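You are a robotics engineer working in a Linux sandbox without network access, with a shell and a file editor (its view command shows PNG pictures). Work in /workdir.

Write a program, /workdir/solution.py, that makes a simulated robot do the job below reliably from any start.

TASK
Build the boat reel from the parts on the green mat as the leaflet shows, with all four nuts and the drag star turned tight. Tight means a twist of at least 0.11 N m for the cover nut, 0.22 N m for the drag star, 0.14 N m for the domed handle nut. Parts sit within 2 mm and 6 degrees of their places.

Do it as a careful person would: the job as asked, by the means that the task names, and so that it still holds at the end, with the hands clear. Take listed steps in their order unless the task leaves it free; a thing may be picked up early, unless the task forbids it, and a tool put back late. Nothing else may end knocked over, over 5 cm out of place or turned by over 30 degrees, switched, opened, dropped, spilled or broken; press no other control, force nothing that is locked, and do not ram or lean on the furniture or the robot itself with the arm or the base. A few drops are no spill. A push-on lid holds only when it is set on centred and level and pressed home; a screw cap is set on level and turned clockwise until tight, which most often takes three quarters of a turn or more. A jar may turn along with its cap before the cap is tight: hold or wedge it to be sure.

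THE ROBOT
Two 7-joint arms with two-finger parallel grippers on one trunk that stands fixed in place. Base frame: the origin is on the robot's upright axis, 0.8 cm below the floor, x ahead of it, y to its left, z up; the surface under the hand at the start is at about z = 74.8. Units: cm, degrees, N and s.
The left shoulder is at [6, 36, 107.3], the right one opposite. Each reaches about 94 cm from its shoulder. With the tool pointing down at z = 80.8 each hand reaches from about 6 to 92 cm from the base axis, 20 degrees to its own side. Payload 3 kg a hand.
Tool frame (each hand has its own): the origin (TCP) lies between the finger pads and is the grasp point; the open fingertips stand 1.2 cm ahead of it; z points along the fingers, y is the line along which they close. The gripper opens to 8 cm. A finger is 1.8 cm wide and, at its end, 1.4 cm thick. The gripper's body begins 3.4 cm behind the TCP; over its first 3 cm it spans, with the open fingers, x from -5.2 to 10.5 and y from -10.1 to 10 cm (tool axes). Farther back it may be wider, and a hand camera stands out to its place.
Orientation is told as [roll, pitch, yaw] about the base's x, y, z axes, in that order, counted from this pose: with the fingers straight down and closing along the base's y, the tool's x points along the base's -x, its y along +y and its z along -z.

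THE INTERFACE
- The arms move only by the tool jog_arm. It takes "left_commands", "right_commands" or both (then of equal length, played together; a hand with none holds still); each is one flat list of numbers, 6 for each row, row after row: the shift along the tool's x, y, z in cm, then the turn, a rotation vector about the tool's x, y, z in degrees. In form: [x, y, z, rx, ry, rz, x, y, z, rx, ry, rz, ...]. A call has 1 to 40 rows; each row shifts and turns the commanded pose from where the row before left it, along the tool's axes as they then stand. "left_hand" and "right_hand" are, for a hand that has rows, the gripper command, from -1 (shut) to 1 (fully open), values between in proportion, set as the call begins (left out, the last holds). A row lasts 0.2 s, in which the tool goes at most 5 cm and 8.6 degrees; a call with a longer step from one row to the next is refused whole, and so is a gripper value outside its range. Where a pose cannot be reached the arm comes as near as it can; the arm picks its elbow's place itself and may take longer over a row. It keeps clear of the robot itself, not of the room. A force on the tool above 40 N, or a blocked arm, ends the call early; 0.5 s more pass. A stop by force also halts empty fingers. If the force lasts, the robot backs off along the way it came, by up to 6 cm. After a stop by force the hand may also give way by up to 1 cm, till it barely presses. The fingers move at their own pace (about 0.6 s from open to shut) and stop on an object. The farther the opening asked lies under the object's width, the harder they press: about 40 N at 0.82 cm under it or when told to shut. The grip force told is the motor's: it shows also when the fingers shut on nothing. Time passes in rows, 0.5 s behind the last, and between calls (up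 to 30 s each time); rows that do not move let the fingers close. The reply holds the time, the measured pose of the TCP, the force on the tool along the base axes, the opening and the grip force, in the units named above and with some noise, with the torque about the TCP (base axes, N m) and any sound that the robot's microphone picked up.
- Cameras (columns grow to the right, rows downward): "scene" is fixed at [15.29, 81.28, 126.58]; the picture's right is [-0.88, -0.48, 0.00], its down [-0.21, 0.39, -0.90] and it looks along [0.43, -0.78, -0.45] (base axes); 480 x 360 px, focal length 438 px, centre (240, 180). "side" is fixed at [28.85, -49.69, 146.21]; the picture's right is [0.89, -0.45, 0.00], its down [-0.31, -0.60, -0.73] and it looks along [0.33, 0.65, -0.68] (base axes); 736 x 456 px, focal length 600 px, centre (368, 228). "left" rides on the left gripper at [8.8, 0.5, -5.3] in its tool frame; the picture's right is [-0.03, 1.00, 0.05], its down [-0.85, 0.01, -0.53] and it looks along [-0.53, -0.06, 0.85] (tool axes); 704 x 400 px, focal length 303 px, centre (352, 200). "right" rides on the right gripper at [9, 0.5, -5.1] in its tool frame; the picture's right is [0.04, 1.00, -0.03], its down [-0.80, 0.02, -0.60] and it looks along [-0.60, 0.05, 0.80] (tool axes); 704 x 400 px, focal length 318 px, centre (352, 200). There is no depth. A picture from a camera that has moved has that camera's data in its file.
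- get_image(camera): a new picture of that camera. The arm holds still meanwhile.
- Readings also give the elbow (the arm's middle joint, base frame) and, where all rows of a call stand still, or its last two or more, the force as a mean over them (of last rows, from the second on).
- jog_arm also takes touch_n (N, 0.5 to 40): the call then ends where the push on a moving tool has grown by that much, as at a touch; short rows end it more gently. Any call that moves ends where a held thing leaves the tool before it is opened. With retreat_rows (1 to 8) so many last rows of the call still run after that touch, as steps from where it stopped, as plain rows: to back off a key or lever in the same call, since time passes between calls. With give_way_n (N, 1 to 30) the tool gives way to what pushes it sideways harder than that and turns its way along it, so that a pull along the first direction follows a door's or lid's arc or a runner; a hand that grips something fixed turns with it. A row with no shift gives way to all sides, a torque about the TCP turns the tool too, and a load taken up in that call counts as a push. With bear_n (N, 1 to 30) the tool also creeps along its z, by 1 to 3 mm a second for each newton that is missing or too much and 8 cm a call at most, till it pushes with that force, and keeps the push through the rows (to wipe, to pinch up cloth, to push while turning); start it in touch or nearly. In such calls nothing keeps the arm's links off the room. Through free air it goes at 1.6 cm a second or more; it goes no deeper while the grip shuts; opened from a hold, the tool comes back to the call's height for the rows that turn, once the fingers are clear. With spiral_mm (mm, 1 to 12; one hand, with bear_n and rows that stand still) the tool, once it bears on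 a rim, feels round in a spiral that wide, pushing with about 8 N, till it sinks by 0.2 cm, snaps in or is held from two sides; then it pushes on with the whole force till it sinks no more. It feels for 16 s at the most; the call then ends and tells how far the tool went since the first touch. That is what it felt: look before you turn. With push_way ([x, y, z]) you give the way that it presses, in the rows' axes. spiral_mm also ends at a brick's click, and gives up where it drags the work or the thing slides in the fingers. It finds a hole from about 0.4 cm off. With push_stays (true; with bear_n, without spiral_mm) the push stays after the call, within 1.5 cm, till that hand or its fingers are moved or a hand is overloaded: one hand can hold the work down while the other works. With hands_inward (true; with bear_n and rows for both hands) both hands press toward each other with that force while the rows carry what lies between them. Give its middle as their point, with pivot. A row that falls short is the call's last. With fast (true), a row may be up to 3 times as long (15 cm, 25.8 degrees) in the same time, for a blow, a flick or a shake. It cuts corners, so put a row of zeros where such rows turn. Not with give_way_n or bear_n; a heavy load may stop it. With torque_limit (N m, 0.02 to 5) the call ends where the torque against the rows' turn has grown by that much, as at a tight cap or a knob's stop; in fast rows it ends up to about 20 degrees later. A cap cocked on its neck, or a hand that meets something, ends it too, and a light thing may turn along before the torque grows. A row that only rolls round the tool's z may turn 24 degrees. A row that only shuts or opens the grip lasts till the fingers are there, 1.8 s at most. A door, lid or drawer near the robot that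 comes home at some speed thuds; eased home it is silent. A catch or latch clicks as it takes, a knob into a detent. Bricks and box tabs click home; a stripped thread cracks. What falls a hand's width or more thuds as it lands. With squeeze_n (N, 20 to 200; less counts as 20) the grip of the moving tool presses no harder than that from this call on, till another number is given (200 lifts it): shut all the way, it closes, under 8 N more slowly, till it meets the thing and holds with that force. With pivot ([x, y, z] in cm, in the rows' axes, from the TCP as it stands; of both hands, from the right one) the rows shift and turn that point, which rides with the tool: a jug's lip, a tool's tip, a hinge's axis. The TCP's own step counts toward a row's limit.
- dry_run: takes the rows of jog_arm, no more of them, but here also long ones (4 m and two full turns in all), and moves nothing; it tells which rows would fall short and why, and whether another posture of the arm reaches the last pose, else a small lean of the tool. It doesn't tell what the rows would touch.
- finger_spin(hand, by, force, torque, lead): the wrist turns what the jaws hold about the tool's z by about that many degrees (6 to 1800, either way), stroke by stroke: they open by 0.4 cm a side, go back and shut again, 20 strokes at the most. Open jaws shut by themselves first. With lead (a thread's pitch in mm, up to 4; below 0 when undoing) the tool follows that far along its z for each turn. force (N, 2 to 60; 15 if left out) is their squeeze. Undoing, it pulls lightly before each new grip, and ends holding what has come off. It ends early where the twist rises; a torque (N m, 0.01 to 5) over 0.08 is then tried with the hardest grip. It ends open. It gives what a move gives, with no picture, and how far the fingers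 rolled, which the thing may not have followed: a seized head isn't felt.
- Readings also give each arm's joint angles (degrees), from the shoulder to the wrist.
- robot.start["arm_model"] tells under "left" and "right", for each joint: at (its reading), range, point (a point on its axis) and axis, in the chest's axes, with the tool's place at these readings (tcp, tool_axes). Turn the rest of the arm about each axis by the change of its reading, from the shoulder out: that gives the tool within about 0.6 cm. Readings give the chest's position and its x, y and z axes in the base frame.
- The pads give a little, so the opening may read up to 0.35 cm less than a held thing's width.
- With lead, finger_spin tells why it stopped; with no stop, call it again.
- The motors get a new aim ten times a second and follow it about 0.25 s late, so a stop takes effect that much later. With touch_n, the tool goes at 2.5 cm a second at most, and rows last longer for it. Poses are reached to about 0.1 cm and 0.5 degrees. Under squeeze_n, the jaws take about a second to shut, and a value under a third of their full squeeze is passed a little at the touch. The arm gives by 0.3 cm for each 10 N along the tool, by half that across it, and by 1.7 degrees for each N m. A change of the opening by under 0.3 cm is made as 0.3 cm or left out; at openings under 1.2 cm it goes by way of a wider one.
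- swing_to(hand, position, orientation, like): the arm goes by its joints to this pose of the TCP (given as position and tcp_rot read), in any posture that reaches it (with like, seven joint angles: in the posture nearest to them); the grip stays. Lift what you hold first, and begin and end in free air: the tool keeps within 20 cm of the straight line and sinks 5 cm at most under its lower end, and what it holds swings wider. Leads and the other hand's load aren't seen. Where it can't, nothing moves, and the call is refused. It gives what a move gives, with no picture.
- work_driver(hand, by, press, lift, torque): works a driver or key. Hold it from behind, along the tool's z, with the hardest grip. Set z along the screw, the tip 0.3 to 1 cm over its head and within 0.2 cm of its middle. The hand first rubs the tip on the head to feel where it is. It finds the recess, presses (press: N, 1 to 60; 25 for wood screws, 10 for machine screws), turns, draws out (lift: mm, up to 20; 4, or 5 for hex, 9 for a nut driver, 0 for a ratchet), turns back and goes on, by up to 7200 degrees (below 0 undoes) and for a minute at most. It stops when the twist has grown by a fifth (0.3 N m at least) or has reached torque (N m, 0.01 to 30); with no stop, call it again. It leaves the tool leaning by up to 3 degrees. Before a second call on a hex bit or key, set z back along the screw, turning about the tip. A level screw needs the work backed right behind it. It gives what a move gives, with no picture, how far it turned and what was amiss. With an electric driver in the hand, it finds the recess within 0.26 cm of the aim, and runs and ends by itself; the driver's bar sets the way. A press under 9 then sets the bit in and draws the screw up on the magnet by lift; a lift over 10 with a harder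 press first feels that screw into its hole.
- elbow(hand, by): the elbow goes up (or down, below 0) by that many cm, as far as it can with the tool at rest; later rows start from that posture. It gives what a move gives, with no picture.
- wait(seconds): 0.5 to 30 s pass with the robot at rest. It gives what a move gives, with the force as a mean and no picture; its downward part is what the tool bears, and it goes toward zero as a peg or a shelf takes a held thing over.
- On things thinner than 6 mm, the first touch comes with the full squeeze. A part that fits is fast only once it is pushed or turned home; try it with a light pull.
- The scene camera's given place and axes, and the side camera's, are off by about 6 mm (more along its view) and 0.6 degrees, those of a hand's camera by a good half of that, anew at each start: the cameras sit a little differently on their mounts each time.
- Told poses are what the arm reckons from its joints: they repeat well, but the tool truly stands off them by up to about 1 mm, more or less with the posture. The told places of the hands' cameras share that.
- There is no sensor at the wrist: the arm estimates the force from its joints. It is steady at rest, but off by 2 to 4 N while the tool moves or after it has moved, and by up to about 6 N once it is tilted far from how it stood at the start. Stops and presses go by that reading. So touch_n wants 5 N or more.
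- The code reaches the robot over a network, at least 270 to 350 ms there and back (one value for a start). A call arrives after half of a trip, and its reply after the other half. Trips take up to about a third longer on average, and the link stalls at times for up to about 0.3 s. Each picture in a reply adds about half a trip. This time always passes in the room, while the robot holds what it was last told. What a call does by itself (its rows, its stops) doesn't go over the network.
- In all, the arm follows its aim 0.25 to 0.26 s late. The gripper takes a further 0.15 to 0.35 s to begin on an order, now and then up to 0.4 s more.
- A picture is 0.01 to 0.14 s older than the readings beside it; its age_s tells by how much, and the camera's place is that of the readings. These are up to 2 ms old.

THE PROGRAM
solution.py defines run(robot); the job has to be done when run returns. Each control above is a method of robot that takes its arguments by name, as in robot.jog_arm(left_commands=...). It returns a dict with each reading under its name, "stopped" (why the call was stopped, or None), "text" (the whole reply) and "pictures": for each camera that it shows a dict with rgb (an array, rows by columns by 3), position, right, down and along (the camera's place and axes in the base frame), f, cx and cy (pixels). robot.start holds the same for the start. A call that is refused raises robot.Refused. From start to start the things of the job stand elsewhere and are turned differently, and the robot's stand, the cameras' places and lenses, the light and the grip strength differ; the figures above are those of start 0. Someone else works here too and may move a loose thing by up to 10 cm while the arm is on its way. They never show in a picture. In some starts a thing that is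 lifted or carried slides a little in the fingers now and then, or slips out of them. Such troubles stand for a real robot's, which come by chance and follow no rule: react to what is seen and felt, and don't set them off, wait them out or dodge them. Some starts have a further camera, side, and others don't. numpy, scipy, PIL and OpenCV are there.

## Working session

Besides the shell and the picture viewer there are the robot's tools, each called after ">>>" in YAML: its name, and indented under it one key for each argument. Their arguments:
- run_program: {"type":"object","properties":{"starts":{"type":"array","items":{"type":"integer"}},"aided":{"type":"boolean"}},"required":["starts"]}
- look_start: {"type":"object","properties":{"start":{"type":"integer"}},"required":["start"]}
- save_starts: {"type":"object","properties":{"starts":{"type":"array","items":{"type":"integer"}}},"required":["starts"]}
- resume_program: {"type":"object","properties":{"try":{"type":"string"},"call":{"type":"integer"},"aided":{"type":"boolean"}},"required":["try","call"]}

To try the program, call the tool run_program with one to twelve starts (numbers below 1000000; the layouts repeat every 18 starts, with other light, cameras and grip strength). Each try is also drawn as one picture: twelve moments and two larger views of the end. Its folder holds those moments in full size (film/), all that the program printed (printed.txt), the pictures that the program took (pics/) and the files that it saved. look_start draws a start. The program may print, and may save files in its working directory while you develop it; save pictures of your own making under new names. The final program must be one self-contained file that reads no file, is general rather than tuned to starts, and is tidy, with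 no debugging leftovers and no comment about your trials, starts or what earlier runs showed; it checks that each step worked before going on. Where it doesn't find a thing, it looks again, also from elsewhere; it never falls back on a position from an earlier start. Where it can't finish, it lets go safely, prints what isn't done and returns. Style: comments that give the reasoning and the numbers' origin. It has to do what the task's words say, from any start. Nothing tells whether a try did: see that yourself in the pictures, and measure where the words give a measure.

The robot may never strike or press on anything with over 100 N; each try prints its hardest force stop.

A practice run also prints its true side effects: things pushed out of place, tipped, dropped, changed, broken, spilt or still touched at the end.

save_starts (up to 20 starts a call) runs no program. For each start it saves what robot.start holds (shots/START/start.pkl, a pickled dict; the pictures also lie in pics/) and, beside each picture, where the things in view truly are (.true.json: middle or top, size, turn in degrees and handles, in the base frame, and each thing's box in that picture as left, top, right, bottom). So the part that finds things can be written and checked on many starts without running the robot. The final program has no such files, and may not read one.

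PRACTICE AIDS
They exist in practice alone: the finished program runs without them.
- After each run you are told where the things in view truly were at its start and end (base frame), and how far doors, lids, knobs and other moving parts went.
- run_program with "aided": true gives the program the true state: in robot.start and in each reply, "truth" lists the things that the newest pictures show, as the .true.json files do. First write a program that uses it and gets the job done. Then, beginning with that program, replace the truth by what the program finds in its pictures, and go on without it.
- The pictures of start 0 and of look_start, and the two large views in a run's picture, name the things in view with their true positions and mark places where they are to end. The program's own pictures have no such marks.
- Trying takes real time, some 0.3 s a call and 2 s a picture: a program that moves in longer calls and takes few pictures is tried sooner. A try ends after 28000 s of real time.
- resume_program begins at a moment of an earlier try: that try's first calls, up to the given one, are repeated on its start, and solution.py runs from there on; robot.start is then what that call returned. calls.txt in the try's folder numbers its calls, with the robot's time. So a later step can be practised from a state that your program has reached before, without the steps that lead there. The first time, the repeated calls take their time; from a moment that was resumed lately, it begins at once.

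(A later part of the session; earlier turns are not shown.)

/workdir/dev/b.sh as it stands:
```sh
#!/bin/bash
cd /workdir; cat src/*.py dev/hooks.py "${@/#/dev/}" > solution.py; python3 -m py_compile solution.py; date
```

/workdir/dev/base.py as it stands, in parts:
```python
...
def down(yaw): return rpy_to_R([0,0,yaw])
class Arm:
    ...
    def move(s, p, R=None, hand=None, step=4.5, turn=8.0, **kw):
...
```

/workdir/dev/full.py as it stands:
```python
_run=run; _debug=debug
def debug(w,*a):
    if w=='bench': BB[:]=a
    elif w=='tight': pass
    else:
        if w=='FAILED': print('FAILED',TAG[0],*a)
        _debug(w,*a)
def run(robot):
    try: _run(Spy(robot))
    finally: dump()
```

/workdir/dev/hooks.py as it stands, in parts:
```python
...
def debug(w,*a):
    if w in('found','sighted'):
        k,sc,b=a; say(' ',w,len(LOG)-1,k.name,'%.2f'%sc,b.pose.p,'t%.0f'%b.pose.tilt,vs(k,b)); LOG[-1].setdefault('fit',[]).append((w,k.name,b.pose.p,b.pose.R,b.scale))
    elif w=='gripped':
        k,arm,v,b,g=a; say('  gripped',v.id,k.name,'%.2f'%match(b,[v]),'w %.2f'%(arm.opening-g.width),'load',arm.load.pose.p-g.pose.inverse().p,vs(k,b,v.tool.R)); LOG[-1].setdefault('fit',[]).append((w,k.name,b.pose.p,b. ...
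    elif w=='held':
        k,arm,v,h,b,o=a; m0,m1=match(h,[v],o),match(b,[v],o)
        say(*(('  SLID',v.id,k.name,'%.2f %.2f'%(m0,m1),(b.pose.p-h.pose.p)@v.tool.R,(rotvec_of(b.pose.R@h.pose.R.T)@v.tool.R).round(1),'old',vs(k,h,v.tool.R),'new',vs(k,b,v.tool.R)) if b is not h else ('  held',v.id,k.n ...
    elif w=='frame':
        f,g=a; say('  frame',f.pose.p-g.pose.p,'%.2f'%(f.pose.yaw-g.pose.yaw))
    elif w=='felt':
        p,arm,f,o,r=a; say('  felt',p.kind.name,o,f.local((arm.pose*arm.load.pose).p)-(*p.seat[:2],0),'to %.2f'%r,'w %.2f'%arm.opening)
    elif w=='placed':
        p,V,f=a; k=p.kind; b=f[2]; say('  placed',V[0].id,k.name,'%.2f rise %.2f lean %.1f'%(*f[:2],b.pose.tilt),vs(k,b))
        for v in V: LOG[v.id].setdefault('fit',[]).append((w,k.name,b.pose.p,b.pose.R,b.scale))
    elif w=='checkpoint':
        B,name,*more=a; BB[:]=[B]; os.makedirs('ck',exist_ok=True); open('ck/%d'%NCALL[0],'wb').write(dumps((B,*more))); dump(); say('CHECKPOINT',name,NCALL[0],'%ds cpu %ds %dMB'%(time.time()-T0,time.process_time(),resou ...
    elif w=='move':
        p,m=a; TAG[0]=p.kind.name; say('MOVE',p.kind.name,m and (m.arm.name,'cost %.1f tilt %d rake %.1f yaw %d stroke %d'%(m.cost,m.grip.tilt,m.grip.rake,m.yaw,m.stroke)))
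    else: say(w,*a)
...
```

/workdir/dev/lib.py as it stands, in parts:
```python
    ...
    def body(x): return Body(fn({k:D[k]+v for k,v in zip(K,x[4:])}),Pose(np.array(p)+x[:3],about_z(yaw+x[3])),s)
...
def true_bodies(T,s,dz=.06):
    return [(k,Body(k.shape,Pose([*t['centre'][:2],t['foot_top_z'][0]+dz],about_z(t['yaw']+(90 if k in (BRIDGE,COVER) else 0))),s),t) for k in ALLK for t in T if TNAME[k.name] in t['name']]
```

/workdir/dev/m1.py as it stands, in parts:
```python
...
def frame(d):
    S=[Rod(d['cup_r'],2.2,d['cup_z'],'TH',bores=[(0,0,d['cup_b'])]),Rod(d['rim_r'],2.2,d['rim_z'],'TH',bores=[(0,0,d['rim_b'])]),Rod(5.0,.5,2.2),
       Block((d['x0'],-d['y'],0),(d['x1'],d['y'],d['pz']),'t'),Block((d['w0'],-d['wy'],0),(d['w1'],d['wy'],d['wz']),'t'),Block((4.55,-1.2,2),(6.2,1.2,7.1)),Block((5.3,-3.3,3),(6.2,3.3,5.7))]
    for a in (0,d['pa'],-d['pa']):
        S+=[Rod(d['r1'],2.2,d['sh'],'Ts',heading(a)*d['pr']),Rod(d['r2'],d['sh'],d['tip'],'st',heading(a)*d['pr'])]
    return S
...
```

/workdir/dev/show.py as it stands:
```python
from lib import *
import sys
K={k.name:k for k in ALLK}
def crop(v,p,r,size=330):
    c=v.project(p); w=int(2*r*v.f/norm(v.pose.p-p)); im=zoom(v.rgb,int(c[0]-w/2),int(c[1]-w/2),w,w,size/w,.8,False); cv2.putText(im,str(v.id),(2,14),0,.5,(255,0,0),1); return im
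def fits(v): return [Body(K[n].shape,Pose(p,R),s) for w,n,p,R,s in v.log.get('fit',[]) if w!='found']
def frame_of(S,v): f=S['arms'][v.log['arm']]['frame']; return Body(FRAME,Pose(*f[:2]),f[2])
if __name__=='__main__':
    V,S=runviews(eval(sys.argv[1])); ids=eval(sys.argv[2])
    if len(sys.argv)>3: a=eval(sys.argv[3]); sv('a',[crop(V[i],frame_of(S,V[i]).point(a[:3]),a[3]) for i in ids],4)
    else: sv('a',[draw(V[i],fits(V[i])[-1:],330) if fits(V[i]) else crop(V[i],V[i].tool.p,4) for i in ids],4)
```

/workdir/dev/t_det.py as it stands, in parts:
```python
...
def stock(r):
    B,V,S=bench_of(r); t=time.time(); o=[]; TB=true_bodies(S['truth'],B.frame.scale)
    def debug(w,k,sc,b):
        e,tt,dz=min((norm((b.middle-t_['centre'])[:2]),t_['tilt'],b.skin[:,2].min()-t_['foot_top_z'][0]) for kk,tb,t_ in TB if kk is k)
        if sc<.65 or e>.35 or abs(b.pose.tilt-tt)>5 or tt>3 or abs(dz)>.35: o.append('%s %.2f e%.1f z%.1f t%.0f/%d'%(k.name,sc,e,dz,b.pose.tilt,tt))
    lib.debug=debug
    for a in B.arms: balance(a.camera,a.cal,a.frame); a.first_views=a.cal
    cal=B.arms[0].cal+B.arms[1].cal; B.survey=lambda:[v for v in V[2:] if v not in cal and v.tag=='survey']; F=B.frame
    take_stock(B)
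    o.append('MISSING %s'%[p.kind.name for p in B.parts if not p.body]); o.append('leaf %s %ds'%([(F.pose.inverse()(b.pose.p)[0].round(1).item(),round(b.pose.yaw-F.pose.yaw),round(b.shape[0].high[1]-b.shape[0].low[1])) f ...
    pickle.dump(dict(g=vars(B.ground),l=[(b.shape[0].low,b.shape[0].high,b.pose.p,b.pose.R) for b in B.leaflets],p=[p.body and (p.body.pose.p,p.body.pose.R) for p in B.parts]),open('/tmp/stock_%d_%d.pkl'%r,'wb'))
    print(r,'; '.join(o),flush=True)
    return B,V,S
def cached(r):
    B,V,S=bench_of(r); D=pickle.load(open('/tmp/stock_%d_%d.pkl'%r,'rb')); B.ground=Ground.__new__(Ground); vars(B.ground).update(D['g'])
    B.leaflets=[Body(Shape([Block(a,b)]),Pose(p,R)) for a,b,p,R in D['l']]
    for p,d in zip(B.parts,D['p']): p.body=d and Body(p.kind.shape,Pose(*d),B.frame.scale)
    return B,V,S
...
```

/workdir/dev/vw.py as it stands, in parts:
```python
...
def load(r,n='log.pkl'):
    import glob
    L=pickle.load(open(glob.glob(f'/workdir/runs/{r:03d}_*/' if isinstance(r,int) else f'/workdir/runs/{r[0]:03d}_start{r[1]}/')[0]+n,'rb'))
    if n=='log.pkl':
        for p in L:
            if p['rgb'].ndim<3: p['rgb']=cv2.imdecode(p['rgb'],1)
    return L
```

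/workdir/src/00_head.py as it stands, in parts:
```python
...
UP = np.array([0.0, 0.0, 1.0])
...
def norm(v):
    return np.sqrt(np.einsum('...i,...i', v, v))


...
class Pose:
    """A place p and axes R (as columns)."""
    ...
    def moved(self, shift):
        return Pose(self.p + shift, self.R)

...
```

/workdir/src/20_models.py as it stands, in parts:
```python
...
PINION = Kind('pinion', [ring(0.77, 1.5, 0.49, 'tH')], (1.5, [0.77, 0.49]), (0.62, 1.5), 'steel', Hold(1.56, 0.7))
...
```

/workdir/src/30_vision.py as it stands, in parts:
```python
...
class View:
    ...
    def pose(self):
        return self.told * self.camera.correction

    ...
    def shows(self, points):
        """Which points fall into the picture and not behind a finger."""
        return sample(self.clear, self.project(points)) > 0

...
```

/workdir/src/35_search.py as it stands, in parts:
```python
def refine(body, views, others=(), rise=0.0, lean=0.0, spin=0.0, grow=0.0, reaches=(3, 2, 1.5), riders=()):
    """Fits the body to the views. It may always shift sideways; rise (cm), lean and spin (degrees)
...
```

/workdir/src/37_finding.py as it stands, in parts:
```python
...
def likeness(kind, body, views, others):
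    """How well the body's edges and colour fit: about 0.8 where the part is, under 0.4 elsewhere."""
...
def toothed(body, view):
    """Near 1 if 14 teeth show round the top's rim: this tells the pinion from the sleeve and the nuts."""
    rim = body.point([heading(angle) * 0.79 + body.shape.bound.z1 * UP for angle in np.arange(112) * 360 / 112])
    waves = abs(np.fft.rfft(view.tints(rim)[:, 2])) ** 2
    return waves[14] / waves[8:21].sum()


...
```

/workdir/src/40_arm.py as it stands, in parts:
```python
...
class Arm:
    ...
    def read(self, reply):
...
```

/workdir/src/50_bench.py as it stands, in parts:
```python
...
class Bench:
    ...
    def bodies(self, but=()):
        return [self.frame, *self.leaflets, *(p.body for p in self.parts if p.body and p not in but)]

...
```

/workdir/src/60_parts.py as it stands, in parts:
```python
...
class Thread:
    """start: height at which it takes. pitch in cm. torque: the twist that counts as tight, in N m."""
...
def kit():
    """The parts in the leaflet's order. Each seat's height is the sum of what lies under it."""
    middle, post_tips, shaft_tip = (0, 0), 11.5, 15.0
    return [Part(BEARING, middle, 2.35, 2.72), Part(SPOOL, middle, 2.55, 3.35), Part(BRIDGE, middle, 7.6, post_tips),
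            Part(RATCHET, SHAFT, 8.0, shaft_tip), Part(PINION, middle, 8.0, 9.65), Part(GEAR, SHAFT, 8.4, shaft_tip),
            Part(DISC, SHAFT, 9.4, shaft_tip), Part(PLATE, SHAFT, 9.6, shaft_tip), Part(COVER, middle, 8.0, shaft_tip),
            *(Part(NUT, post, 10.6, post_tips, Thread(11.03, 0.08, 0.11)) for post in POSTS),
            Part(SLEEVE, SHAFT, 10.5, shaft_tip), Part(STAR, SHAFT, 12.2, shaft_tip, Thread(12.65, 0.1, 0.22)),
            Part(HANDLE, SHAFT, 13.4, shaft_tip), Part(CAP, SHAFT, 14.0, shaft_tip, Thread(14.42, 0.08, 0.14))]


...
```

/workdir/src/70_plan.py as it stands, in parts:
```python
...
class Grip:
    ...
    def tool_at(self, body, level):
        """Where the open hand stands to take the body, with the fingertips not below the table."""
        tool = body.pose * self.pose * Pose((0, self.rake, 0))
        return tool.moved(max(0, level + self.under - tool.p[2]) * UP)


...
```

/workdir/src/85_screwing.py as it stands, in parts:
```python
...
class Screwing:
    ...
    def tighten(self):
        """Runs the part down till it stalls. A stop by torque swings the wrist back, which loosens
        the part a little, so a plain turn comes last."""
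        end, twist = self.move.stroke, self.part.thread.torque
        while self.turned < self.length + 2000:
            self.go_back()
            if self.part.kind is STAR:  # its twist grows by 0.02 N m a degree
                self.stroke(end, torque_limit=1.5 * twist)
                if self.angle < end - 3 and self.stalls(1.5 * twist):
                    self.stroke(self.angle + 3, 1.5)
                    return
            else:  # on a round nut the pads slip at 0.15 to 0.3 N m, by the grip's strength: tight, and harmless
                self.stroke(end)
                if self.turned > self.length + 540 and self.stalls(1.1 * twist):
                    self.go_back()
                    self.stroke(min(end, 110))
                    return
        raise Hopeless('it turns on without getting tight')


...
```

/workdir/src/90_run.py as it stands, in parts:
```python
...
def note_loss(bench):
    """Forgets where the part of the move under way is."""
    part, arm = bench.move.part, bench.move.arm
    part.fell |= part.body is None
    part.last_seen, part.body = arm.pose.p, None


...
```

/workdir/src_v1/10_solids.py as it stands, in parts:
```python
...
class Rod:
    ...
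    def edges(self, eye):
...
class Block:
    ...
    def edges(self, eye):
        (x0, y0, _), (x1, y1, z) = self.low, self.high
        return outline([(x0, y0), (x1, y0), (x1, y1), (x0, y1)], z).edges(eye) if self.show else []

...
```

```bash
cd /workdir && cat > dev/ed.py <<'E'
def sub(f,a,b,n=1):
    p=f if '/' in f else '/workdir/src/'+f; s=open(p).read(); assert s.count(a)>=1,(f,a); assert n==0 or s.count(a)==n,(f,a,s.count(a)); open(p,'w').write(s.replace(a,b))
E
cd dev; python3 - <<'E'
from ed import *
sub('90_run.py','''    part, arm = bench.move.part, bench.move.arm
    part.fell |= part.body is None
    part.last_seen, part.body = arm.pose.p, None
''','''    part = bench.move.part
    part.fell |= part.body is None
    part.last_seen, part.body = (part.body or bench.move.arm).pose.p, None
''')
sub('60_parts.py','Thread(11.03','Thread(11.1'); sub('60_parts.py','Thread(14.42','Thread(14.5'); sub('85_screwing.py','self.length + 540','self.length + 360')
sub('70_plan.py','''        """Where the open hand stands to take the body, with the fingertips not below the table."""
        tool = body.pose * self.pose * Pose((0, self.rake, 0))
        return tool.moved(max(0, level + self.under - tool.p[2]) * UP)''','''        """Where the open hand stands to take the body. For a flat ring on the mat the fingertips touch down."""
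        tool = body.pose * self.pose * Pose((0, self.rake, 0))
        return tool.moved(max(0, level + self.under - 0.22 * (self.hold.tips < 0) - tool.p[2]) * UP)''')
sub('./vw.py','''    L=pickle.load(open(glob.glob(f'/workdir/runs/{r:03d}_*/' if isinstance(r,int) else f'/workdir/runs/{r[0]:03d}_start{r[1]}/')[0]+n,'rb'))
    if n=='log.pkl':
        for p in L:
            if p['rgb'].ndim<3''','''    d=glob.glob(f'/workdir/runs/{r:03d}_*/' if isinstance(r,int) else f'/workdir/runs/{r[0]:03d}_start{r[1]}/')[0]
    L=pickle.load(open(d+n,'rb'))
    if n=='log.pkl':
        for i,p in enumerate(L):
            if p['rgb'] is None: p['rgb']=cv2.imread(d+'views/%d.png'%i)
            elif p['rgb'].ndim<3''')
sub('./t_det.py','a.first_views=a.cal','B.first_views+=a.cal')
E
cat t_plan.py | head -20; time python3 t_det.py "[(9,6),(16,22),(16,26),(16,23)]"; python3 t_plan.py "[(16,26),(16,23)]" | cut -c1-900
```

```text
from t_det import *
def seat(B,p): p.body=Body(p.kind.shape,p.pose_on(B.frame,90*(p.kind is HANDLE),p.seat[2]),B.frame.scale); p.done=True
def go(r):
    B,V,S=cached(r); t=time.time(); o=[]; F=B.frame
    for p in B.parts:
        if p.body and p.body.pose.tilt<10: p.body=p.body.at(Pose(p.body.pose.p,about_z(p.body.pose.yaw)))
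    def aside(p,w=''):
        for sp in free_spots(B,p):
            m=plan(B,p,sp)
            if m: o.append(w+'ASIDE %s %.0f t%s r%.0f'%(p.kind.name,m.cost,m.grip.tilt,m.grip.rake)); p.body=p.body.at(Pose(sp,F.pose.R@about_z(m.yaw))); B.active=m.arm; return 1
        o.append('NO '+w+'ASIDE '+p.kind.name)
    first=[p.body for p in B.parts]
    for p in B.parts:
        if p.body:
            q=in_the_way(B,p)
            if q: aside(q)
            m=plan(B,p)
            if not m:
                if not aside(p):
                    now=[q.body for q in B.parts]
(16, 22) bridge 0.84 e0.1 z0.4 t0/0; ratchet wheel 0.76 e0.1 z0.4 t0/0; handle nut 0.60 e0.1 z0.7 t2/0; MISSING []; leaf [] 38s
(9, 6) pressure plate 0.56 e0.1 z0.4 t39/39; MISSING ['pinion']; leaf [(17.2, -7, 44)] 54s
(16, 26) MISSING []; leaf [(20.1, 0, 36)] 37s
(16, 23) MISSING []; leaf [(21.5, 2, 29)] 34s
(16, 23) earing r 9; pinion l 10 t6; er nut l 19 t-12 s260; er nut r 10 s130; er nut r 12 s130; handle r 14 t38 49
(16, 26) earing r 12; spool r 2 t12;  wheel r 5 t12;  plate r 9; NO ASIDE cover nut; EARLY ASIDE cover nut 22 t30 r-2; NO ASIDE drag star; EARLY ASIDE drag star 14 t12 r0 60
real	1m30.218s
user	2m42.888s
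sys	0m1.464s
```

```bash
cd /workdir/dev && cat > t_s.py <<'E'
from t_det import *
from show import crop
B,V,S=cached((9,6)); tb=[b for k,b,t in true_bodies(S['truth'],B.frame.scale) if k is PINION][0]
W=sorted([v for v in V if v.shows(tb.middle)],key=lambda v:norm(v.pose.p-tb.middle))[:6]
for v in W: b=refine(tb,[v]); print(v.id,v.tag,round(norm(v.pose.p-tb.middle)),len(tb.edges(v,B.bodies())),'%.2f %.2f'%(likeness(PINION,b,[v],B.bodies()),toothed(b,v)))
sv('a',[crop(v,tb.middle,4,200) for v in W],6); print(len(V))
E
python3 t_s.py; ./b.sh full.py
```

```text
18 cal 24 50 -0.50 0.00
13 roll 25 50 0.22 0.95
6 cal 26 45 0.31 0.63
3 cal 26 50 0.32 0.33
11 survey 27 50 0.32 0.69
12 roll 28 50 0.30 0.37
22
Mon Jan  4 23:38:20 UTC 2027
```

View /workdir/v/a.png

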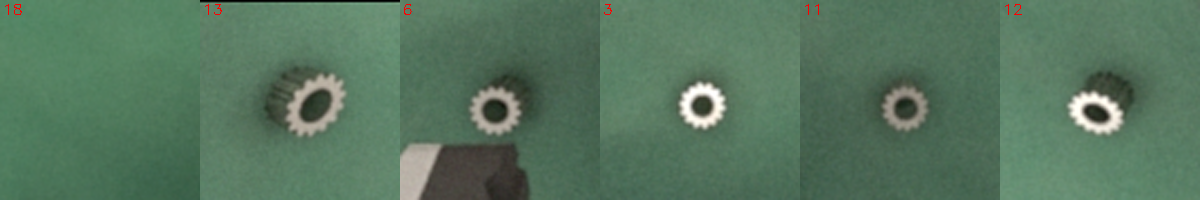

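>>> run_program:
  starts: [36,37,38,39,40,42,44,45,46,47,49,50]
  aided: true

```text
start 36: the program ran to its end; ended at 788 s after 319 calls; force stops 0; side effects: none; picture: runs/026_start36/film.png
truly, at the start (base frame, cm): red sealed bearing middle [80.1, 13.3, 75.3], turned 154.0 degrees; boat reel spool middle [66.8, 32.7, 78.5], turned -80.0 degrees; gear bridge middle [41.9, 32.4, 78.5], turned 74.0 degrees; pinion gear middle [47.6, 15.3, 75.6], turned 95.0 degrees; dark ratchet wheel middle [77.2, -10.2, 77.0], turned -80.0 degrees; brass drive gear middle [46.5, 20.3, 75.3], turned 69.0 degrees; carbon drag disc middle [69.3, -11.6, 76.9], turned -80.0 degrees; pressure plate middle [58.5, -4.1, 75.3], turned -13.0 degrees; gear cover middle [63.9, 43.8, 76.7], turned -6.0 degrees; white spacer sleeve middle [76.7, 19.1, 75.7], turned -49.0 degrees; twin grip handle middle [57.0, 28.3, 76.3], turned 164.0 degrees; cover nut middle [46.9, -5.4, 75.4], turned -128.0 degrees; cover nut middle [55.2, 2.7, 75.4], turned 72.0 degrees; cover nut middle [53.8, 20.4, 75.4], turned 71.0 degrees; drag star middle [46.3, 8.8, 75.3], turned 173.0 degrees; domed handle nut middle [52.2, -14.0, 75.6], turned -11.0 degrees
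truly, at the end (base frame, cm): 
FAILED pressure plate it slipped out of the fingers
FAILED pressure plate the fingers did not close on it
FAILED pressure plate the fingers did not close on it
FAILED pressure plate the fingers did not close on it
FAILED pressure plate the fingers did not close on it
FAILED pressure plate the fingers did not close on it
Stopped: the fingers did not close on it. Not done: pressure plate, gear cover, cover nut, cover nut, cover nut, spacer sleeve, drag star, handle, handle nut

start 37: the program ran to its end; ended at 1985 s after 699 calls; force stops 0; side effects: none; picture: runs/026_start37/film.png
truly, at the start (base frame, cm): red sealed bearing middle [78.5, 18.9, 75.3], turned 116.0 degrees; boat reel spool middle [80.5, -5.8, 78.5], turned -59.0 degrees; gear bridge middle [50.1, 27.3, 78.4], turned -68.0 degrees; pinion gear middle [52.4, 8.1, 75.5], turned -88.0 degrees; dark ratchet wheel middle [86.2, -12.6, 76.9], turned -59.0 degrees; brass drive gear middle [46.7, 7.0, 75.3], turned -118.0 degrees; carbon drag disc middle [79.6, -16.6, 76.8], turned -59.0 degrees; pressure plate middle [64.9, -21.1, 75.3], turned 151.0 degrees; gear cover middle [67.3, 37.6, 76.6], turned 83.0 degrees; white spacer sleeve middle [80.3, 10.6, 75.6], turned -106.0 degrees; twin grip handle middle [67.4, 21.8, 76.3], turned 52.0 degrees; cover nut middle [65.1, -13.2, 75.4], turned 112.0 degrees; cover nut middle [59.2, -1.5, 75.4], turned 28.0 degrees; cover nut middle [66.7, -5.0, 75.4], turned 174.0 degrees; drag star middle [55.0, 3.0, 75.3], turned -78.0 degrees; domed handle nut middle [72.8, 1.3, 75.5], turned -76.0 degrees
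truly, at the end (base frame, cm): red sealed bearing middle [70.2, 8.3, 77.6], turned 174.0 degrees; boat reel spool middle [70.2, 8.3, 80.8], turned -126.0 degrees; gear bridge middle [70.2, 8.3, 85.7], turned -80.0 degrees; pinion gear middle [70.2, 8.3, 83.4], turned -5.0 degrees; dark ratchet wheel middle [67.7, 7.8, 82.9], turned -88.0 degrees; brass drive gear middle [67.7, 7.9, 83.5], turned -65.0 degrees; carbon drag disc middle [67.7, 7.9, 84.1], turned 64.0 degrees; pressure plate middle [67.8, 7.9, 84.6], turned 49.0 degrees; gear cover middle [70.2, 8.3, 84.5], turned -80.0 degrees; white spacer sleeve middle [67.7, 7.9, 85.8], turned 63.0 degrees; twin grip handle middle [67.8, 7.9, 89.3], turned -80.0 degrees; cover nut middle [74.3, 9.0, 85.7], turned -136.0 degrees; cover nut middle [69.2, 4.3, 85.7], turned 161.0 degrees; cover nut middle [67.9, 11.6, 85.7], turned 64.0 degrees; drag star middle [68.0, 7.9, 87.2], turned 9.0 degrees; domed handle nut middle [67.7, 7.9, 89.2], turned -157.0 degrees
FAILED spacer sleeve it is not where it was seen before
FAILED spacer sleeve it is not where it was seen before
FAILED spacer sleeve it is not where it was seen before
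The reel is built.

start 38: the program ran to its end; ended at 1737 s after 608 calls; force stops 0; side effects: none; picture: runs/026_start38/film.png
truly, at the start (base frame, cm): red sealed bearing middle [44.6, -9.0, 74.2], turned -155.0 degrees; boat reel spool middle [70.7, -9.1, 77.5], turned -90.0 degrees; gear bridge middle [42.8, 28.5, 77.3], turned -26.0 degrees; pinion gear middle [52.8, 24.5, 74.5], turned 57.0 degrees; dark ratchet wheel middle [72.2, -18.1, 75.9], turned 87.0 degrees; brass drive gear middle [52.2, 15.1, 74.2], turned -148.0 degrees; carbon drag disc middle [64.3, -18.0, 75.8], turned 101.0 degrees; pressure plate middle [51.0, 14.7, 75.1], turned 112.0 degrees; gear cover middle [66.2, 25.3, 75.6], turned 173.0 degrees; white spacer sleeve middle [75.0, -26.9, 74.6], turned -176.0 degrees; twin grip handle middle [50.4, 6.8, 75.2], turned -158.0 degrees; cover nut middle [41.7, 16.8, 74.3], turned 2.0 degrees; cover nut middle [48.8, 1.4, 74.3], turned -70.0 degrees; cover nut middle [76.5, 7.1, 74.3], turned 97.0 degrees; drag star middle [50.7, -11.1, 74.2], turned 65.0 degrees; domed handle nut middle [49.0, -18.4, 74.4], turned -74.0 degrees
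truly, at the end (base frame, cm): red sealed bearing middle [63.2, 6.3, 76.6], turned 98.0 degrees; boat reel spool middle [63.2, 6.3, 79.8], turned 38.0 degrees; gear bridge middle [63.2, 6.3, 84.9], turned -84.0 degrees; pinion gear middle [63.2, 6.3, 82.5], turned 165.0 degrees; dark ratchet wheel middle [60.7, 6.0, 81.9], turned -165.0 degrees; brass drive gear middle [60.6, 6.0, 82.6], turned -90.0 degrees; carbon drag disc middle [60.7, 6.0, 83.2], turned -141.0 degrees; pressure plate middle [60.7, 6.0, 83.7], turned -83.0 degrees; gear cover middle [63.2, 6.3, 83.6], turned -84.0 degrees; white spacer sleeve middle [60.6, 6.0, 85.0], turned -103.0 degrees; twin grip handle middle [60.6, 6.0, 88.6], turned -84.0 degrees; cover nut middle [61.0, 9.9, 84.9], turned -147.0 degrees; cover nut middle [67.4, 6.7, 84.9], turned 32.0 degrees; cover nut middle [61.8, 2.3, 84.9], turned -50.0 degrees; drag star middle [60.6, 6.2, 86.4], turned 105.0 degrees; domed handle nut middle [60.6, 6.0, 88.4], turned -8.0 degrees
The reel is built.

start 39: the program ran to its end; ended at 1663 s after 592 calls; force stops 0; side effects: none; picture: runs/026_start39/film.png
truly, at the start (base frame, cm): red sealed bearing middle [58.9, 17.6, 73.6], turned 10.0 degrees; boat reel spool middle [54.8, 5.2, 76.6], turned 123.0 degrees; gear bridge middle [46.4, 19.9, 76.7], turned 51.0 degrees; pinion gear middle [59.4, 12.5, 73.8], turned -115.0 degrees; dark ratchet wheel middle [67.7, -29.1, 75.2], turned -88.0 degrees; brass drive gear middle [41.4, -19.2, 73.6], turned -164.0 degrees; carbon drag disc middle [59.9, -29.3, 75.1], turned -88.0 degrees; pressure plate middle [67.7, 7.3, 73.5], turned -116.0 degrees; gear cover middle [68.6, 17.0, 74.9], turned -106.0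 degrees; white spacer sleeve middle [52.4, -9.7, 73.9], turned -73.0 degrees; twin grip handle middle [45.4, -6.3, 74.5], turned -113.0 degrees; cover nut middle [47.5, -16.5, 73.7], turned -67.0 degrees; cover nut middle [51.5, -24.8, 73.7], turned -65.0 degrees; cover nut middle [51.5, -3.1, 73.7], turned 62.0 degrees; drag star middle [70.4, -10.2, 73.6], turned -68.0 degrees; domed handle nut middle [46.7, -26.4, 73.8], turned 10.0 degrees
truly, at the end (base frame, cm): red sealed bearing middle [61.9, -1.6, 75.9], turned -72.0 degrees; boat reel spool middle [61.9, -1.6, 79.2], turned 58.0 degrees; gear bridge middle [61.9, -1.6, 84.2], turned -96.0 degrees; dark ratchet wheel middle [59.3, -1.3, 81.3], turned 45.0 degrees; brass drive gear middle [59.4, -1.3, 81.9], turned -114.0 degrees; carbon drag disc middle [59.3, -1.3, 82.5], turned 29.0 degrees; pressure plate middle [59.3, -1.4, 83.0], turned -34.0 degrees; gear cover middle [61.9, -1.6, 82.9], turned -96.0 degrees; white spacer sleeve middle [59.3, -1.3, 84.3], turned -111.0 degrees; twin grip handle middle [59.3, -1.4, 87.9], turned -96.0 degrees; cover nut middle [66.1, -2.0, 84.2], turned -15.0 degrees; cover nut middle [60.5, 2.3, 84.2], turned -39.0 degrees; cover nut middle [59.8, -5.2, 84.2], turned -30.0 degrees; drag star middle [59.4, -1.6, 85.7], turned -77.0 degrees; domed handle nut middle [59.3, -1.3, 87.7], turned 139.0 degrees; brass tension nut middle [38.7, -57.6, 73.7], turned -96.0 degrees
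The reel is built.

start 40: the program ran to its end; ended at 1809 s after 618 calls; force stops 0; side effects: none; picture: runs/026_start40/film.png
truly, at the start (base frame, cm): red sealed bearing middle [75.6, 18.2, 73.6], turned -35.0 degrees; boat reel spool middle [74.3, 7.8, 76.8], turned -77.0 degrees; gear bridge middle [39.7, 40.1, 76.6], turned 67.0 degrees; pinion gear middle [53.2, 6.9, 73.9], turned -139.0 degrees; dark ratchet wheel middle [77.5, -0.4, 75.2], turned -79.0 degrees; brass drive gear middle [44.8, 25.2, 73.6], turned -78.0 degrees; carbon drag disc middle [70.3, -2.0, 75.1], turned 113.0 degrees; pressure plate middle [44.2, 17.1, 73.6], turned -40.0 degrees; gear cover middle [56.1, 40.5, 74.9], turned 93.0 degrees; white spacer sleeve middle [52.2, 24.9, 73.9], turned 104.0 degrees; twin grip handle middle [47.1, 3.4, 74.6], turned 2.0 degrees; cover nut middle [60.9, 7.4, 73.7], turned 147.0 degrees; cover nut middle [73.5, 24.9, 73.7], turned -91.0 degrees; cover nut middle [59.4, 29.0, 73.7], turned -78.0 degrees; drag star middle [52.2, 14.2, 73.6], turned -93.0 degrees; domed handle nut middle [55.5, -4.7, 73.8], turned 80.0 degrees
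truly, at the end (base frame, cm): red sealed bearing middle [61.4, 20.8, 75.9], turned 6.0 degrees; boat reel spool middle [61.4, 20.8, 79.0], turned 162.0 degrees; gear bridge middle [61.4, 20.8, 83.9], turned -79.0 degrees; pinion gear middle [61.4, 20.8, 81.6], turned -66.0 degrees; dark ratchet wheel middle [58.9, 20.3, 81.1], turned 82.0 degrees; brass drive gear middle [58.9, 20.3, 81.7], turned 151.0 degrees; carbon drag disc middle [59.0, 20.3, 82.3], turned -127.0 degrees; pressure plate middle [58.9, 20.3, 82.8], turned -42.0 degrees; gear cover middle [61.4, 20.8, 82.6], turned -78.0 degrees; white spacer sleeve middle [52.2, 24.9, 73.9], turned 104.0 degrees; twin grip handle middle [44.4, 25.9, 74.6], turned -17.0 degrees; cover nut middle [59.0, 24.1, 83.9], turned 140.0 degrees; cover nut middle [87.1, -8.2, 73.9], turned 86.0 degrees; cover nut middle [65.4, 21.6, 83.9], turned 122.0 degrees; drag star middle [52.2, 14.2, 73.6], turned -93.0 degrees; domed handle nut middle [55.5, -4.7, 73.8], turned 80.0 degrees
FAILED cover nut it slipped out of the fingers
FAILED cover nut it slipped out of the fingers
FAILED cover nut it is not where it was seen before
FAILED cover nut it is not where it was seen before
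FAILED cover nut it was not found
FAILED cover nut it was not found
FAILED cover nut it was not found
FAILED cover nut it was not found
FAILED cover nut it was not found
FAILED cover nut it was not found
Stopped: it was not found. Not done: cover nut, spacer sleeve, drag star, handle, handle nut

start 42: the program ran to its end; ended at 1713 s after 633 calls; force stops 0; side effects: none; picture: runs/026_start42/film.png
truly, at the start (base frame, cm): red sealed bearing middle [49.2, -18.8, 74.9], turned 112.0 degrees; boat reel spool middle [76.9, -29.0, 78.1], turned -120.0 degrees; gear bridge middle [60.9, 11.8, 78.0], turned -157.0 degrees; pinion gear middle [63.5, 0.1, 75.1], turned 121.0 degrees; dark ratchet wheel middle [73.5, -37.4, 76.5], turned -114.0 degrees; brass drive gear middle [56.2, -26.0, 74.9], turned 93.0 degrees; carbon drag disc middle [66.8, -33.3, 76.4], turned -134.0 degrees; pressure plate middle [55.6, -27.9, 75.6], turned -66.0 degrees; gear cover middle [86.0, 5.4, 76.2], turned 22.0 degrees; white spacer sleeve middle [47.8, -34.3, 75.2], turned -78.0 degrees; twin grip handle middle [59.8, -11.7, 75.8], turned -32.0 degrees; cover nut middle [68.4, -17.2, 75.0], turned 84.0 degrees; cover nut middle [81.8, -2.9, 75.0], turned -33.0 degrees; cover nut middle [62.4, -8.3, 75.0], turned -36.0 degrees; drag star middle [54.0, -2.4, 74.9], turned 107.0 degrees; domed handle nut middle [52.4, -33.4, 75.1], turned 170.0 degrees
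truly, at the end (base frame, cm): red sealed bearing middle [72.8, -9.4, 77.2], turned -7.0 degrees; boat reel spool middle [72.8, -9.4, 80.4], turned -19.0 degrees; gear bridge middle [72.8, -9.4, 85.4], turned -101.0 degrees; pinion gear middle [72.8, -9.4, 83.1], turned 82.0 degrees; dark ratchet wheel middle [70.2, -8.9, 82.5], turned 4.0 degrees; brass drive gear middle [70.3, -8.8, 83.2], turned -66.0 degrees; carbon drag disc middle [70.3, -8.9, 83.8], turned -23.0 degrees; pressure plate middle [70.2, -8.9, 84.3], turned 143.0 degrees; gear cover middle [72.7, -9.4, 84.2], turned -101.0 degrees; white spacer sleeve middle [70.3, -8.9, 85.6], turned 47.0 degrees; twin grip handle middle [70.3, -8.9, 89.1], turned -101.0 degrees; cover nut middle [76.9, -10.3, 85.4], turned 121.0 degrees; cover nut middle [71.8, -5.4, 85.4], turned 84.0 degrees; cover nut middle [70.3, -12.8, 85.4], turned 34.0 degrees; drag star middle [70.4, -9.0, 87.0], turned -37.0 degrees; domed handle nut middle [76.3, -8.6, 85.6], turned 138.0 degrees
FAILED handle nut the right hand found no way
FAILED handle nut the right hand found no way
FAILED handle nut the right hand found no way
FAILED handle nut the right hand found no way
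FAILED handle nut the right hand found no way
FAILED handle nut the right hand found no way
Stopped: the right hand found no way. Not done: handle nut
FAILED handle nut the right hand found no way
FAILED handle nut the right hand found no way
FAILED handle nut the right hand found no way
FAILED handle nut the right hand found no way

start 44: the program ran to its end; ended at 1456 s after 493 calls; force stops 0; side effects: none; picture: runs/026_start44/film.png
truly, at the start (base frame, cm): red sealed bearing middle [48.4, 3.9, 74.0], turned -7.0 degrees; boat reel spool middle [81.7, -11.6, 77.3], turned -76.0 degrees; gear bridge middle [55.4, 33.9, 77.1], turned -67.0 degrees; pinion gear middle [58.8, -16.2, 74.2], turned 133.0 degrees; dark ratchet wheel middle [85.1, -20.1, 75.7], turned 86.0 degrees; brass drive gear middle [51.9, -13.6, 74.0], turned -133.0 degrees; carbon drag disc middle [77.6, -22.0, 75.6], turned -86.0 degrees; pressure plate middle [50.8, 15.4, 74.0], turned 155.0 degrees; gear cover middle [73.0, 25.6, 75.4], turned -129.0 degrees; white spacer sleeve middle [63.6, -8.3, 74.3], turned -74.0 degrees; twin grip handle middle [54.2, -3.6, 75.0], turned -54.0 degrees; cover nut middle [85.5, 2.4, 74.1], turned 131.0 degrees; cover nut middle [59.5, -22.9, 74.1], turned -3.0 degrees; cover nut middle [50.8, 18.0, 74.1], turned 108.0 degrees; drag star middle [84.3, 9.6, 74.0], turned -74.0 degrees; domed handle nut middle [55.7, 3.0, 74.2], turned 93.0 degrees
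truly, at the end (base frame, cm): red sealed bearing middle [70.7, 4.5, 76.3], turned -114.0 degrees; boat reel spool middle [70.7, 4.5, 79.6], turned -147.0 degrees; gear bridge middle [70.6, 4.5, 84.7], turned -85.0 degrees; pinion gear middle [70.7, 4.5, 82.3], turned 152.0 degrees; dark ratchet wheel middle [68.1, 4.2, 81.7], turned 56.0 degrees; brass drive gear middle [68.0, 4.2, 82.4], turned -103.0 degrees; carbon drag disc middle [68.1, 4.3, 83.0], turned 32.0 degrees; pressure plate middle [68.0, 4.3, 83.5], turned -112.0 degrees; gear cover middle [70.6, 4.5, 83.4], turned -85.0 degrees; white spacer sleeve middle [63.6, -8.3, 74.3], turned -74.0 degrees; twin grip handle middle [54.2, -3.6, 75.0], turned -54.0 degrees; cover nut middle [85.5, 2.4, 74.1], turned 131.0 degrees; cover nut middle [74.9, 4.9, 84.6], turned -18.0 degrees; cover nut middle [68.6, 8.1, 84.6], turned 8.0 degrees; drag star middle [59.5, 15.7, 74.0], turned 114.0 degrees; domed handle nut middle [55.7, 3.0, 74.2], turned 93.0 degrees
FAILED cover nut the hand met something on the way down to it
FAILED cover nut the hand met something on the way down to it
FAILED cover nut the hand met something on the way down to it
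FAILED drive gear it slipped out of the fingers
FAILED cover nut no hand can get at it
FAILED cover nut no hand can get at it
FAILED cover nut no hand can get at it
FAILED cover nut no hand can get at it
FAILED cover nut no hand can get at it
FAILED cover nut no hand can get at it
Stopped: no hand can get at it. Not done: cover nut, spacer sleeve, drag star, handle, handle nut

start 45: the program ran to its end; ended at 2005 s after 714 calls; force stops 0; side effects: none; picture: runs/026_start45/film.png
truly, at the start (base frame, cm): red sealed bearing middle [53.7, -19.4, 73.6], turned -145.0 degrees; boat reel spool middle [67.7, -29.2, 76.7], turned -95.0 degrees; gear bridge middle [50.0, 17.7, 76.6], turned -178.0 degrees; pinion gear middle [50.7, -8.5, 73.8], turned -89.0 degrees; dark ratchet wheel middle [68.2, -37.8, 75.2], turned -109.0 degrees; brass drive gear middle [46.8, 8.7, 73.6], turned -12.0 degrees; carbon drag disc middle [60.9, -37.2, 75.1], turned 90.0 degrees; pressure plate middle [56.9, -6.7, 74.0], turned 153.0 degrees; gear cover middle [73.8, 5.5, 74.9], turned -104.0 degrees; white spacer sleeve middle [72.1, -11.6, 73.9], turned 173.0 degrees; twin grip handle middle [77.0, -15.2, 74.5], turned -75.0 degrees; cover nut middle [45.7, -23.9, 73.7], turned 177.0 degrees; cover nut middle [42.0, -10.2, 73.7], turned 112.0 degrees; cover nut middle [40.9, -13.3, 73.7], turned -52.0 degrees; drag star middle [47.8, -37.6, 73.6], turned 143.0 degrees; domed handle nut middle [45.8, -19.0, 73.8], turned 26.0 degrees
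truly, at the end (base frame, cm): red sealed bearing middle [62.1, -12.4, 75.8], turned -168.0 degrees; boat reel spool middle [62.1, -12.4, 78.9], turned 10.0 degrees; gear bridge middle [62.1, -12.4, 83.8], turned -98.0 degrees; pinion gear middle [62.1, -12.4, 81.5], turned -20.0 degrees; brass drive gear middle [59.7, -12.1, 81.6], turned -120.0 degrees; pressure plate middle [59.7, -12.0, 82.7], turned 125.0 degrees; gear cover middle [62.1, -12.4, 82.5], turned -98.0 degrees; white spacer sleeve middle [59.7, -12.1, 83.9], turned 177.0 degrees; twin grip handle middle [59.7, -12.1, 87.3], turned 82.0 degrees; cover nut middle [66.1, -13.0, 83.7], turned -64.0 degrees; cover nut middle [59.9, -15.8, 83.7], turned -38.0 degrees; cover nut middle [61.0, -8.5, 83.7], turned 7.0 degrees; drag star middle [59.9, -12.0, 85.2], turned 24.0 degrees; domed handle nut middle [59.7, -12.1, 87.1], turned -152.0 degrees; blue supply spool middle [37.4, -59.2, 74.7], turned -98.0 degrees; tension spring middle [41.9, -67.3, 74.0], turned -73.0 degrees
FAILED pinion it is not where it was seen before
FAILED cover nut it slipped out of the fingers
FAILED cover nut it is not where it was seen before
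FAILED cover nut no hand can get at it
The reel is built.

start 46: the program ran to its end; ended at 1641 s after 599 calls; force stops 0; side effects: boat tip on the floor; picture: runs/026_start46/film.png
truly, at the start (base frame, cm): red sealed bearing middle [62.7, 22.9, 73.8], turned -54.0 degrees; boat reel spool middle [68.1, -8.9, 77.1], turned -91.0 degrees; gear bridge middle [47.5, 37.3, 76.9], turned 102.0 degrees; pinion gear middle [42.2, 24.0, 74.0], turned -126.0 degrees; dark ratchet wheel middle [69.4, -18.0, 75.5], turned -91.0 degrees; brass drive gear middle [62.4, -0.1, 73.8], turned -101.0 degrees; carbon drag disc middle [61.5, -17.8, 75.4], turned -91.0 degrees; pressure plate middle [41.4, -16.4, 73.7], turned 83.0 degrees; gear cover middle [65.5, 37.1, 75.2], turned 55.0 degrees; white spacer sleeve middle [72.3, 11.1, 74.1], turned 136.0 degrees; twin grip handle middle [55.3, 19.7, 74.8], turned 81.0 degrees; cover nut middle [40.2, -1.1, 73.9], turned -94.0 degrees; cover nut middle [46.5, -9.5, 73.9], turned 142.0 degrees; cover nut middle [52.5, 6.3, 73.9], turned 2.0 degrees; drag star middle [49.2, -1.5, 73.8], turned 75.0 degrees; domed handle nut middle [77.0, -10.4, 74.0], turned -99.0 degrees
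truly, at the end (base frame, cm): red sealed bearing middle [60.5, 8.1, 76.1], turned 65.0 degrees; boat reel spool middle [60.5, 8.1, 79.4], turned 145.0 degrees; gear bridge middle [60.4, 8.1, 84.5], turned -93.0 degrees; pinion gear middle [60.5, 8.1, 82.1], turned 23.0 degrees; dark ratchet wheel middle [57.8, 8.3, 81.6], turned 7.0 degrees; brass drive gear middle [57.9, 8.3, 82.3], turned 109.0 degrees; carbon drag disc middle [57.9, 8.3, 82.8], turned -106.0 degrees; pressure plate middle [57.9, 8.2, 83.4], turned -167.0 degrees; gear cover middle [60.4, 8.1, 83.2], turned -93.0 degrees; white spacer sleeve middle [57.9, 8.3, 84.7], turned 71.0 degrees; twin grip handle middle [57.9, 8.3, 88.3], turned 87.0 degrees; cover nut middle [64.7, 7.9, 84.5], turned -139.0 degrees; cover nut middle [58.5, 4.4, 84.5], turned -85.0 degrees; cover nut middle [58.9, 12.0, 84.5], turned -59.0 degrees; drag star middle [58.1, 8.2, 86.1], turned -12.0 degrees; domed handle nut middle [38.7, -79.9, 0.3], turned -23.0 degrees
FAILED drive gear it slipped out of the fingers
FAILED drive gear it is not where it was seen before
FAILED handle nut the right hand found no way
FAILED handle nut the right hand found no way
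FAILED handle nut the right hand found no way
FAILED handle nut the right hand found no way
FAILED handle nut the right hand found no way
FAILED handle nut the right hand found no way
Stopped: the right hand found no way. Not done: handle nut
FAILED handle nut the right hand found no way
FAILED handle nut the right hand found no way

start 47: the program ran to its end; ended at 1637 s after 617 calls; force stops 1, the hardest at 40 N; side effects: none; picture: runs/026_start47/film.png
truly, at the start (base frame, cm): red sealed bearing middle [74.9, 31.1, 75.1], turned 148.0 degrees; boat reel spool middle [76.0, 14.0, 78.3], turned -72.0 degrees; gear bridge middle [46.6, 42.8, 78.1], turned 42.0 degrees; pinion gear middle [62.4, 12.7, 75.4], turned 78.0 degrees; dark ratchet wheel middle [79.9, 6.3, 76.7], turned -72.0 degrees; brass drive gear middle [65.9, 38.5, 75.1], turned 63.0 degrees; carbon drag disc middle [72.8, 3.9, 76.6], turned -72.0 degrees; pressure plate middle [54.4, 2.7, 75.1], turned -178.0 degrees; gear cover middle [66.7, 54.8, 76.4], turned -111.0 degrees; white spacer sleeve middle [46.0, 19.7, 75.5], turned -161.0 degrees; twin grip handle middle [52.1, 21.8, 76.1], turned -99.0 degrees; cover nut middle [58.3, 40.8, 75.2], turned 48.0 degrees; cover nut middle [54.8, -4.9, 75.2], turned -139.0 degrees; cover nut middle [47.2, 14.0, 75.2], turned -112.0 degrees; drag star middle [63.6, 3.3, 75.1], turned -173.0 degrees; domed handle nut middle [52.8, 30.2, 75.4], turned -136.0 degrees
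truly, at the end (base frame, cm): red sealed bearing middle [64.9, 24.4, 77.4], turned -150.0 degrees; boat reel spool middle [64.9, 24.4, 80.5], turned -179.0 degrees; gear bridge middle [64.9, 24.3, 85.3], turned -76.0 degrees; pinion gear middle [64.9, 24.4, 83.0], turned 119.0 degrees; dark ratchet wheel middle [62.6, 23.7, 82.5], turned -176.0 degrees; brass drive gear middle [62.5, 23.7, 83.1], turned -105.0 degrees; carbon drag disc middle [62.6, 23.7, 83.7], turned -70.0 degrees; pressure plate middle [62.6, 23.7, 84.2], turned -91.0 degrees; gear cover middle [64.9, 24.4, 84.1], turned -75.0 degrees; white spacer sleeve middle [62.5, 23.8, 85.4], turned -154.0 degrees; twin grip handle middle [62.6, 23.8, 88.8], turned -76.0 degrees; cover nut middle [68.8, 25.4, 85.3], turned -53.0 degrees; cover nut middle [62.4, 27.5, 85.3], turned 98.0 degrees; cover nut middle [64.2, 20.5, 85.3], turned -100.0 degrees; drag star middle [62.4, 23.9, 86.7], turned 134.0 degrees; domed handle nut middle [62.5, 23.7, 88.7], turned 178.0 degrees
FAILED drag star it is not where it was seen before
The reel is built.

start 49: the program ran to its end; ended at 1681 s after 586 calls; force stops 0; side effects: none; picture: runs/026_start49/film.png
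truly, at the start (base frame, cm): red sealed bearing middle [48.8, 17.7, 75.5], turned 93.0 degrees; boat reel spool middle [84.3, 0.3, 78.8], turned -73.0 degrees; gear bridge middle [56.7, 26.4, 78.6], turned 101.0 degrees; pinion gear middle [64.0, 0.7, 75.7], turned -83.0 degrees; dark ratchet wheel middle [88.3, -8.0, 77.1], turned -73.0 degrees; brass drive gear middle [54.6, 1.9, 75.5], turned 135.0 degrees; carbon drag disc middle [80.8, -10.3, 77.0], turned -73.0 degrees; pressure plate middle [91.7, -16.9, 75.4], turned 27.0 degrees; gear cover middle [71.0, 34.4, 76.8], turned -39.0 degrees; white spacer sleeve middle [68.8, 1.5, 75.8], turned 19.0 degrees; twin grip handle middle [79.1, 22.8, 76.5], turned 168.0 degrees; cover nut middle [68.1, -21.0, 75.6], turned 100.0 degrees; cover nut middle [60.4, 14.1, 75.6], turned 147.0 degrees; cover nut middle [69.3, -1.9, 75.6], turned -51.0 degrees; drag star middle [61.7, 7.5, 75.5], turned 134.0 degrees; domed handle nut middle [64.1, -16.1, 75.7], turned -3.0 degrees
truly, at the end (base frame, cm): red sealed bearing middle [74.3, 11.9, 77.8], turned -45.0 degrees; boat reel spool middle [74.3, 11.9, 81.1], turned 4.0 degrees; gear bridge middle [74.2, 11.9, 86.2], turned -75.0 degrees; pinion gear middle [74.3, 11.9, 83.8], turned -52.0 degrees; dark ratchet wheel middle [71.7, 11.3, 83.2], turned -111.0 degrees; brass drive gear middle [71.7, 11.3, 83.9], turned -178.0 degrees; carbon drag disc middle [71.7, 11.3, 84.5], turned -71.0 degrees; pressure plate middle [71.8, 11.3, 85.1], turned -140.0 degrees; gear cover middle [74.3, 12.0, 84.9], turned -75.0 degrees; white spacer sleeve middle [43.8, 63.4, 75.7], turned -67.0 degrees; twin grip handle middle [79.1, 22.8, 76.5], turned 168.0 degrees; cover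 nut middle [73.5, 7.8, 86.2], turned 33.0 degrees; cover nut middle [78.4, 13.0, 86.2], turned -105.0 degrees; cover nut middle [71.6, 15.2, 86.2], turned 163.0 degrees; drag star middle [61.7, 7.5, 75.5], turned 134.0 degrees; domed handle nut middle [64.1, -16.1, 75.7], turned -3.0 degrees
FAILED cover nut it slipped out of the fingers
FAILED spacer sleeve it is not where it was seen before
FAILED spacer sleeve it was not found
FAILED spacer sleeve no hand can get at it
FAILED spacer sleeve it is not where it was seen before
FAILED spacer sleeve no hand can get at it
FAILED spacer sleeve it was not found
Stopped: it was not found. Not done: spacer sleeve, drag star, handle, handle nut

start 50: the program ran to its end; ended at 1700 s after 610 calls; force stops 1, the hardest at 40 N; side effects: none; picture: runs/026_start50/film.png
truly, at the start (base frame, cm): red sealed bearing middle [67.5, 11.3, 75.0], turned 107.0 degrees; boat reel spool middle [67.6, -4.7, 78.2], turned -60.0 degrees; gear bridge middle [39.9, 31.7, 78.1], turned 146.0 degrees; pinion gear middle [72.3, 12.0, 75.3], turned 21.0 degrees; dark ratchet wheel middle [73.1, -11.7, 76.6], turned -60.0 degrees; brass drive gear middle [52.8, 15.6, 75.0], turned 145.0 degrees; carbon drag disc middle [66.4, -15.5, 76.6], turned -60.0 degrees; pressure plate middle [74.9, 6.7, 75.0], turned -61.0 degrees; gear cover middle [62.2, 25.2, 76.4], turned 89.0 degrees; white spacer sleeve middle [62.6, 14.7, 75.3], turned -53.0 degrees; twin grip handle middle [47.1, 5.0, 76.0], turned 41.0 degrees; cover nut middle [44.6, -22.2, 75.1], turned -73.0 degrees; cover nut middle [45.0, -3.8, 75.1], turned 12.0 degrees; cover nut middle [50.8, -1.1, 75.1], turned -23.0 degrees; drag star middle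 [48.5, -10.6, 75.0], turned -136.0 degrees; domed handle nut middle [40.6, -12.7, 75.2], turned -127.0 degrees
truly, at the end (base frame, cm): red sealed bearing middle [59.5, 5.6, 77.3], turned -10.0 degrees; boat reel spool middle [59.5, 5.5, 80.6], turned 70.0 degrees; gear bridge middle [59.5, 5.5, 85.5], turned -82.0 degrees; pinion gear middle [59.5, 5.5, 83.2], turned 1.0 degrees; dark ratchet wheel middle [57.0, 5.1, 82.6], turned -8.0 degrees; brass drive gear middle [57.0, 5.1, 83.3], turned 166.0 degrees; carbon drag disc middle [57.0, 5.1, 83.9], turned 55.0 degrees; pressure plate middle [57.0, 5.1, 84.4], turned 74.0 degrees; gear cover middle [59.5, 5.5, 84.3], turned -82.0 degrees; white spacer sleeve middle [57.0, 5.1, 85.6], turned 117.0 degrees; twin grip handle middle [57.0, 5.1, 89.2], turned 97.0 degrees; cover nut middle [58.2, 1.6, 85.5], turned 68.0 degrees; cover nut middle [57.2, 9.0, 85.5], turned -81.0 degrees; cover nut middle [63.6, 6.1, 85.5], turned 96.0 degrees; drag star middle [56.8, 5.0, 87.0], turned -143.0 degrees; domed handle nut middle [57.0, 5.1, 89.0], turned -159.0 degrees
FAILED spacer sleeve it is not where it was seen before
The reel is built.
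```

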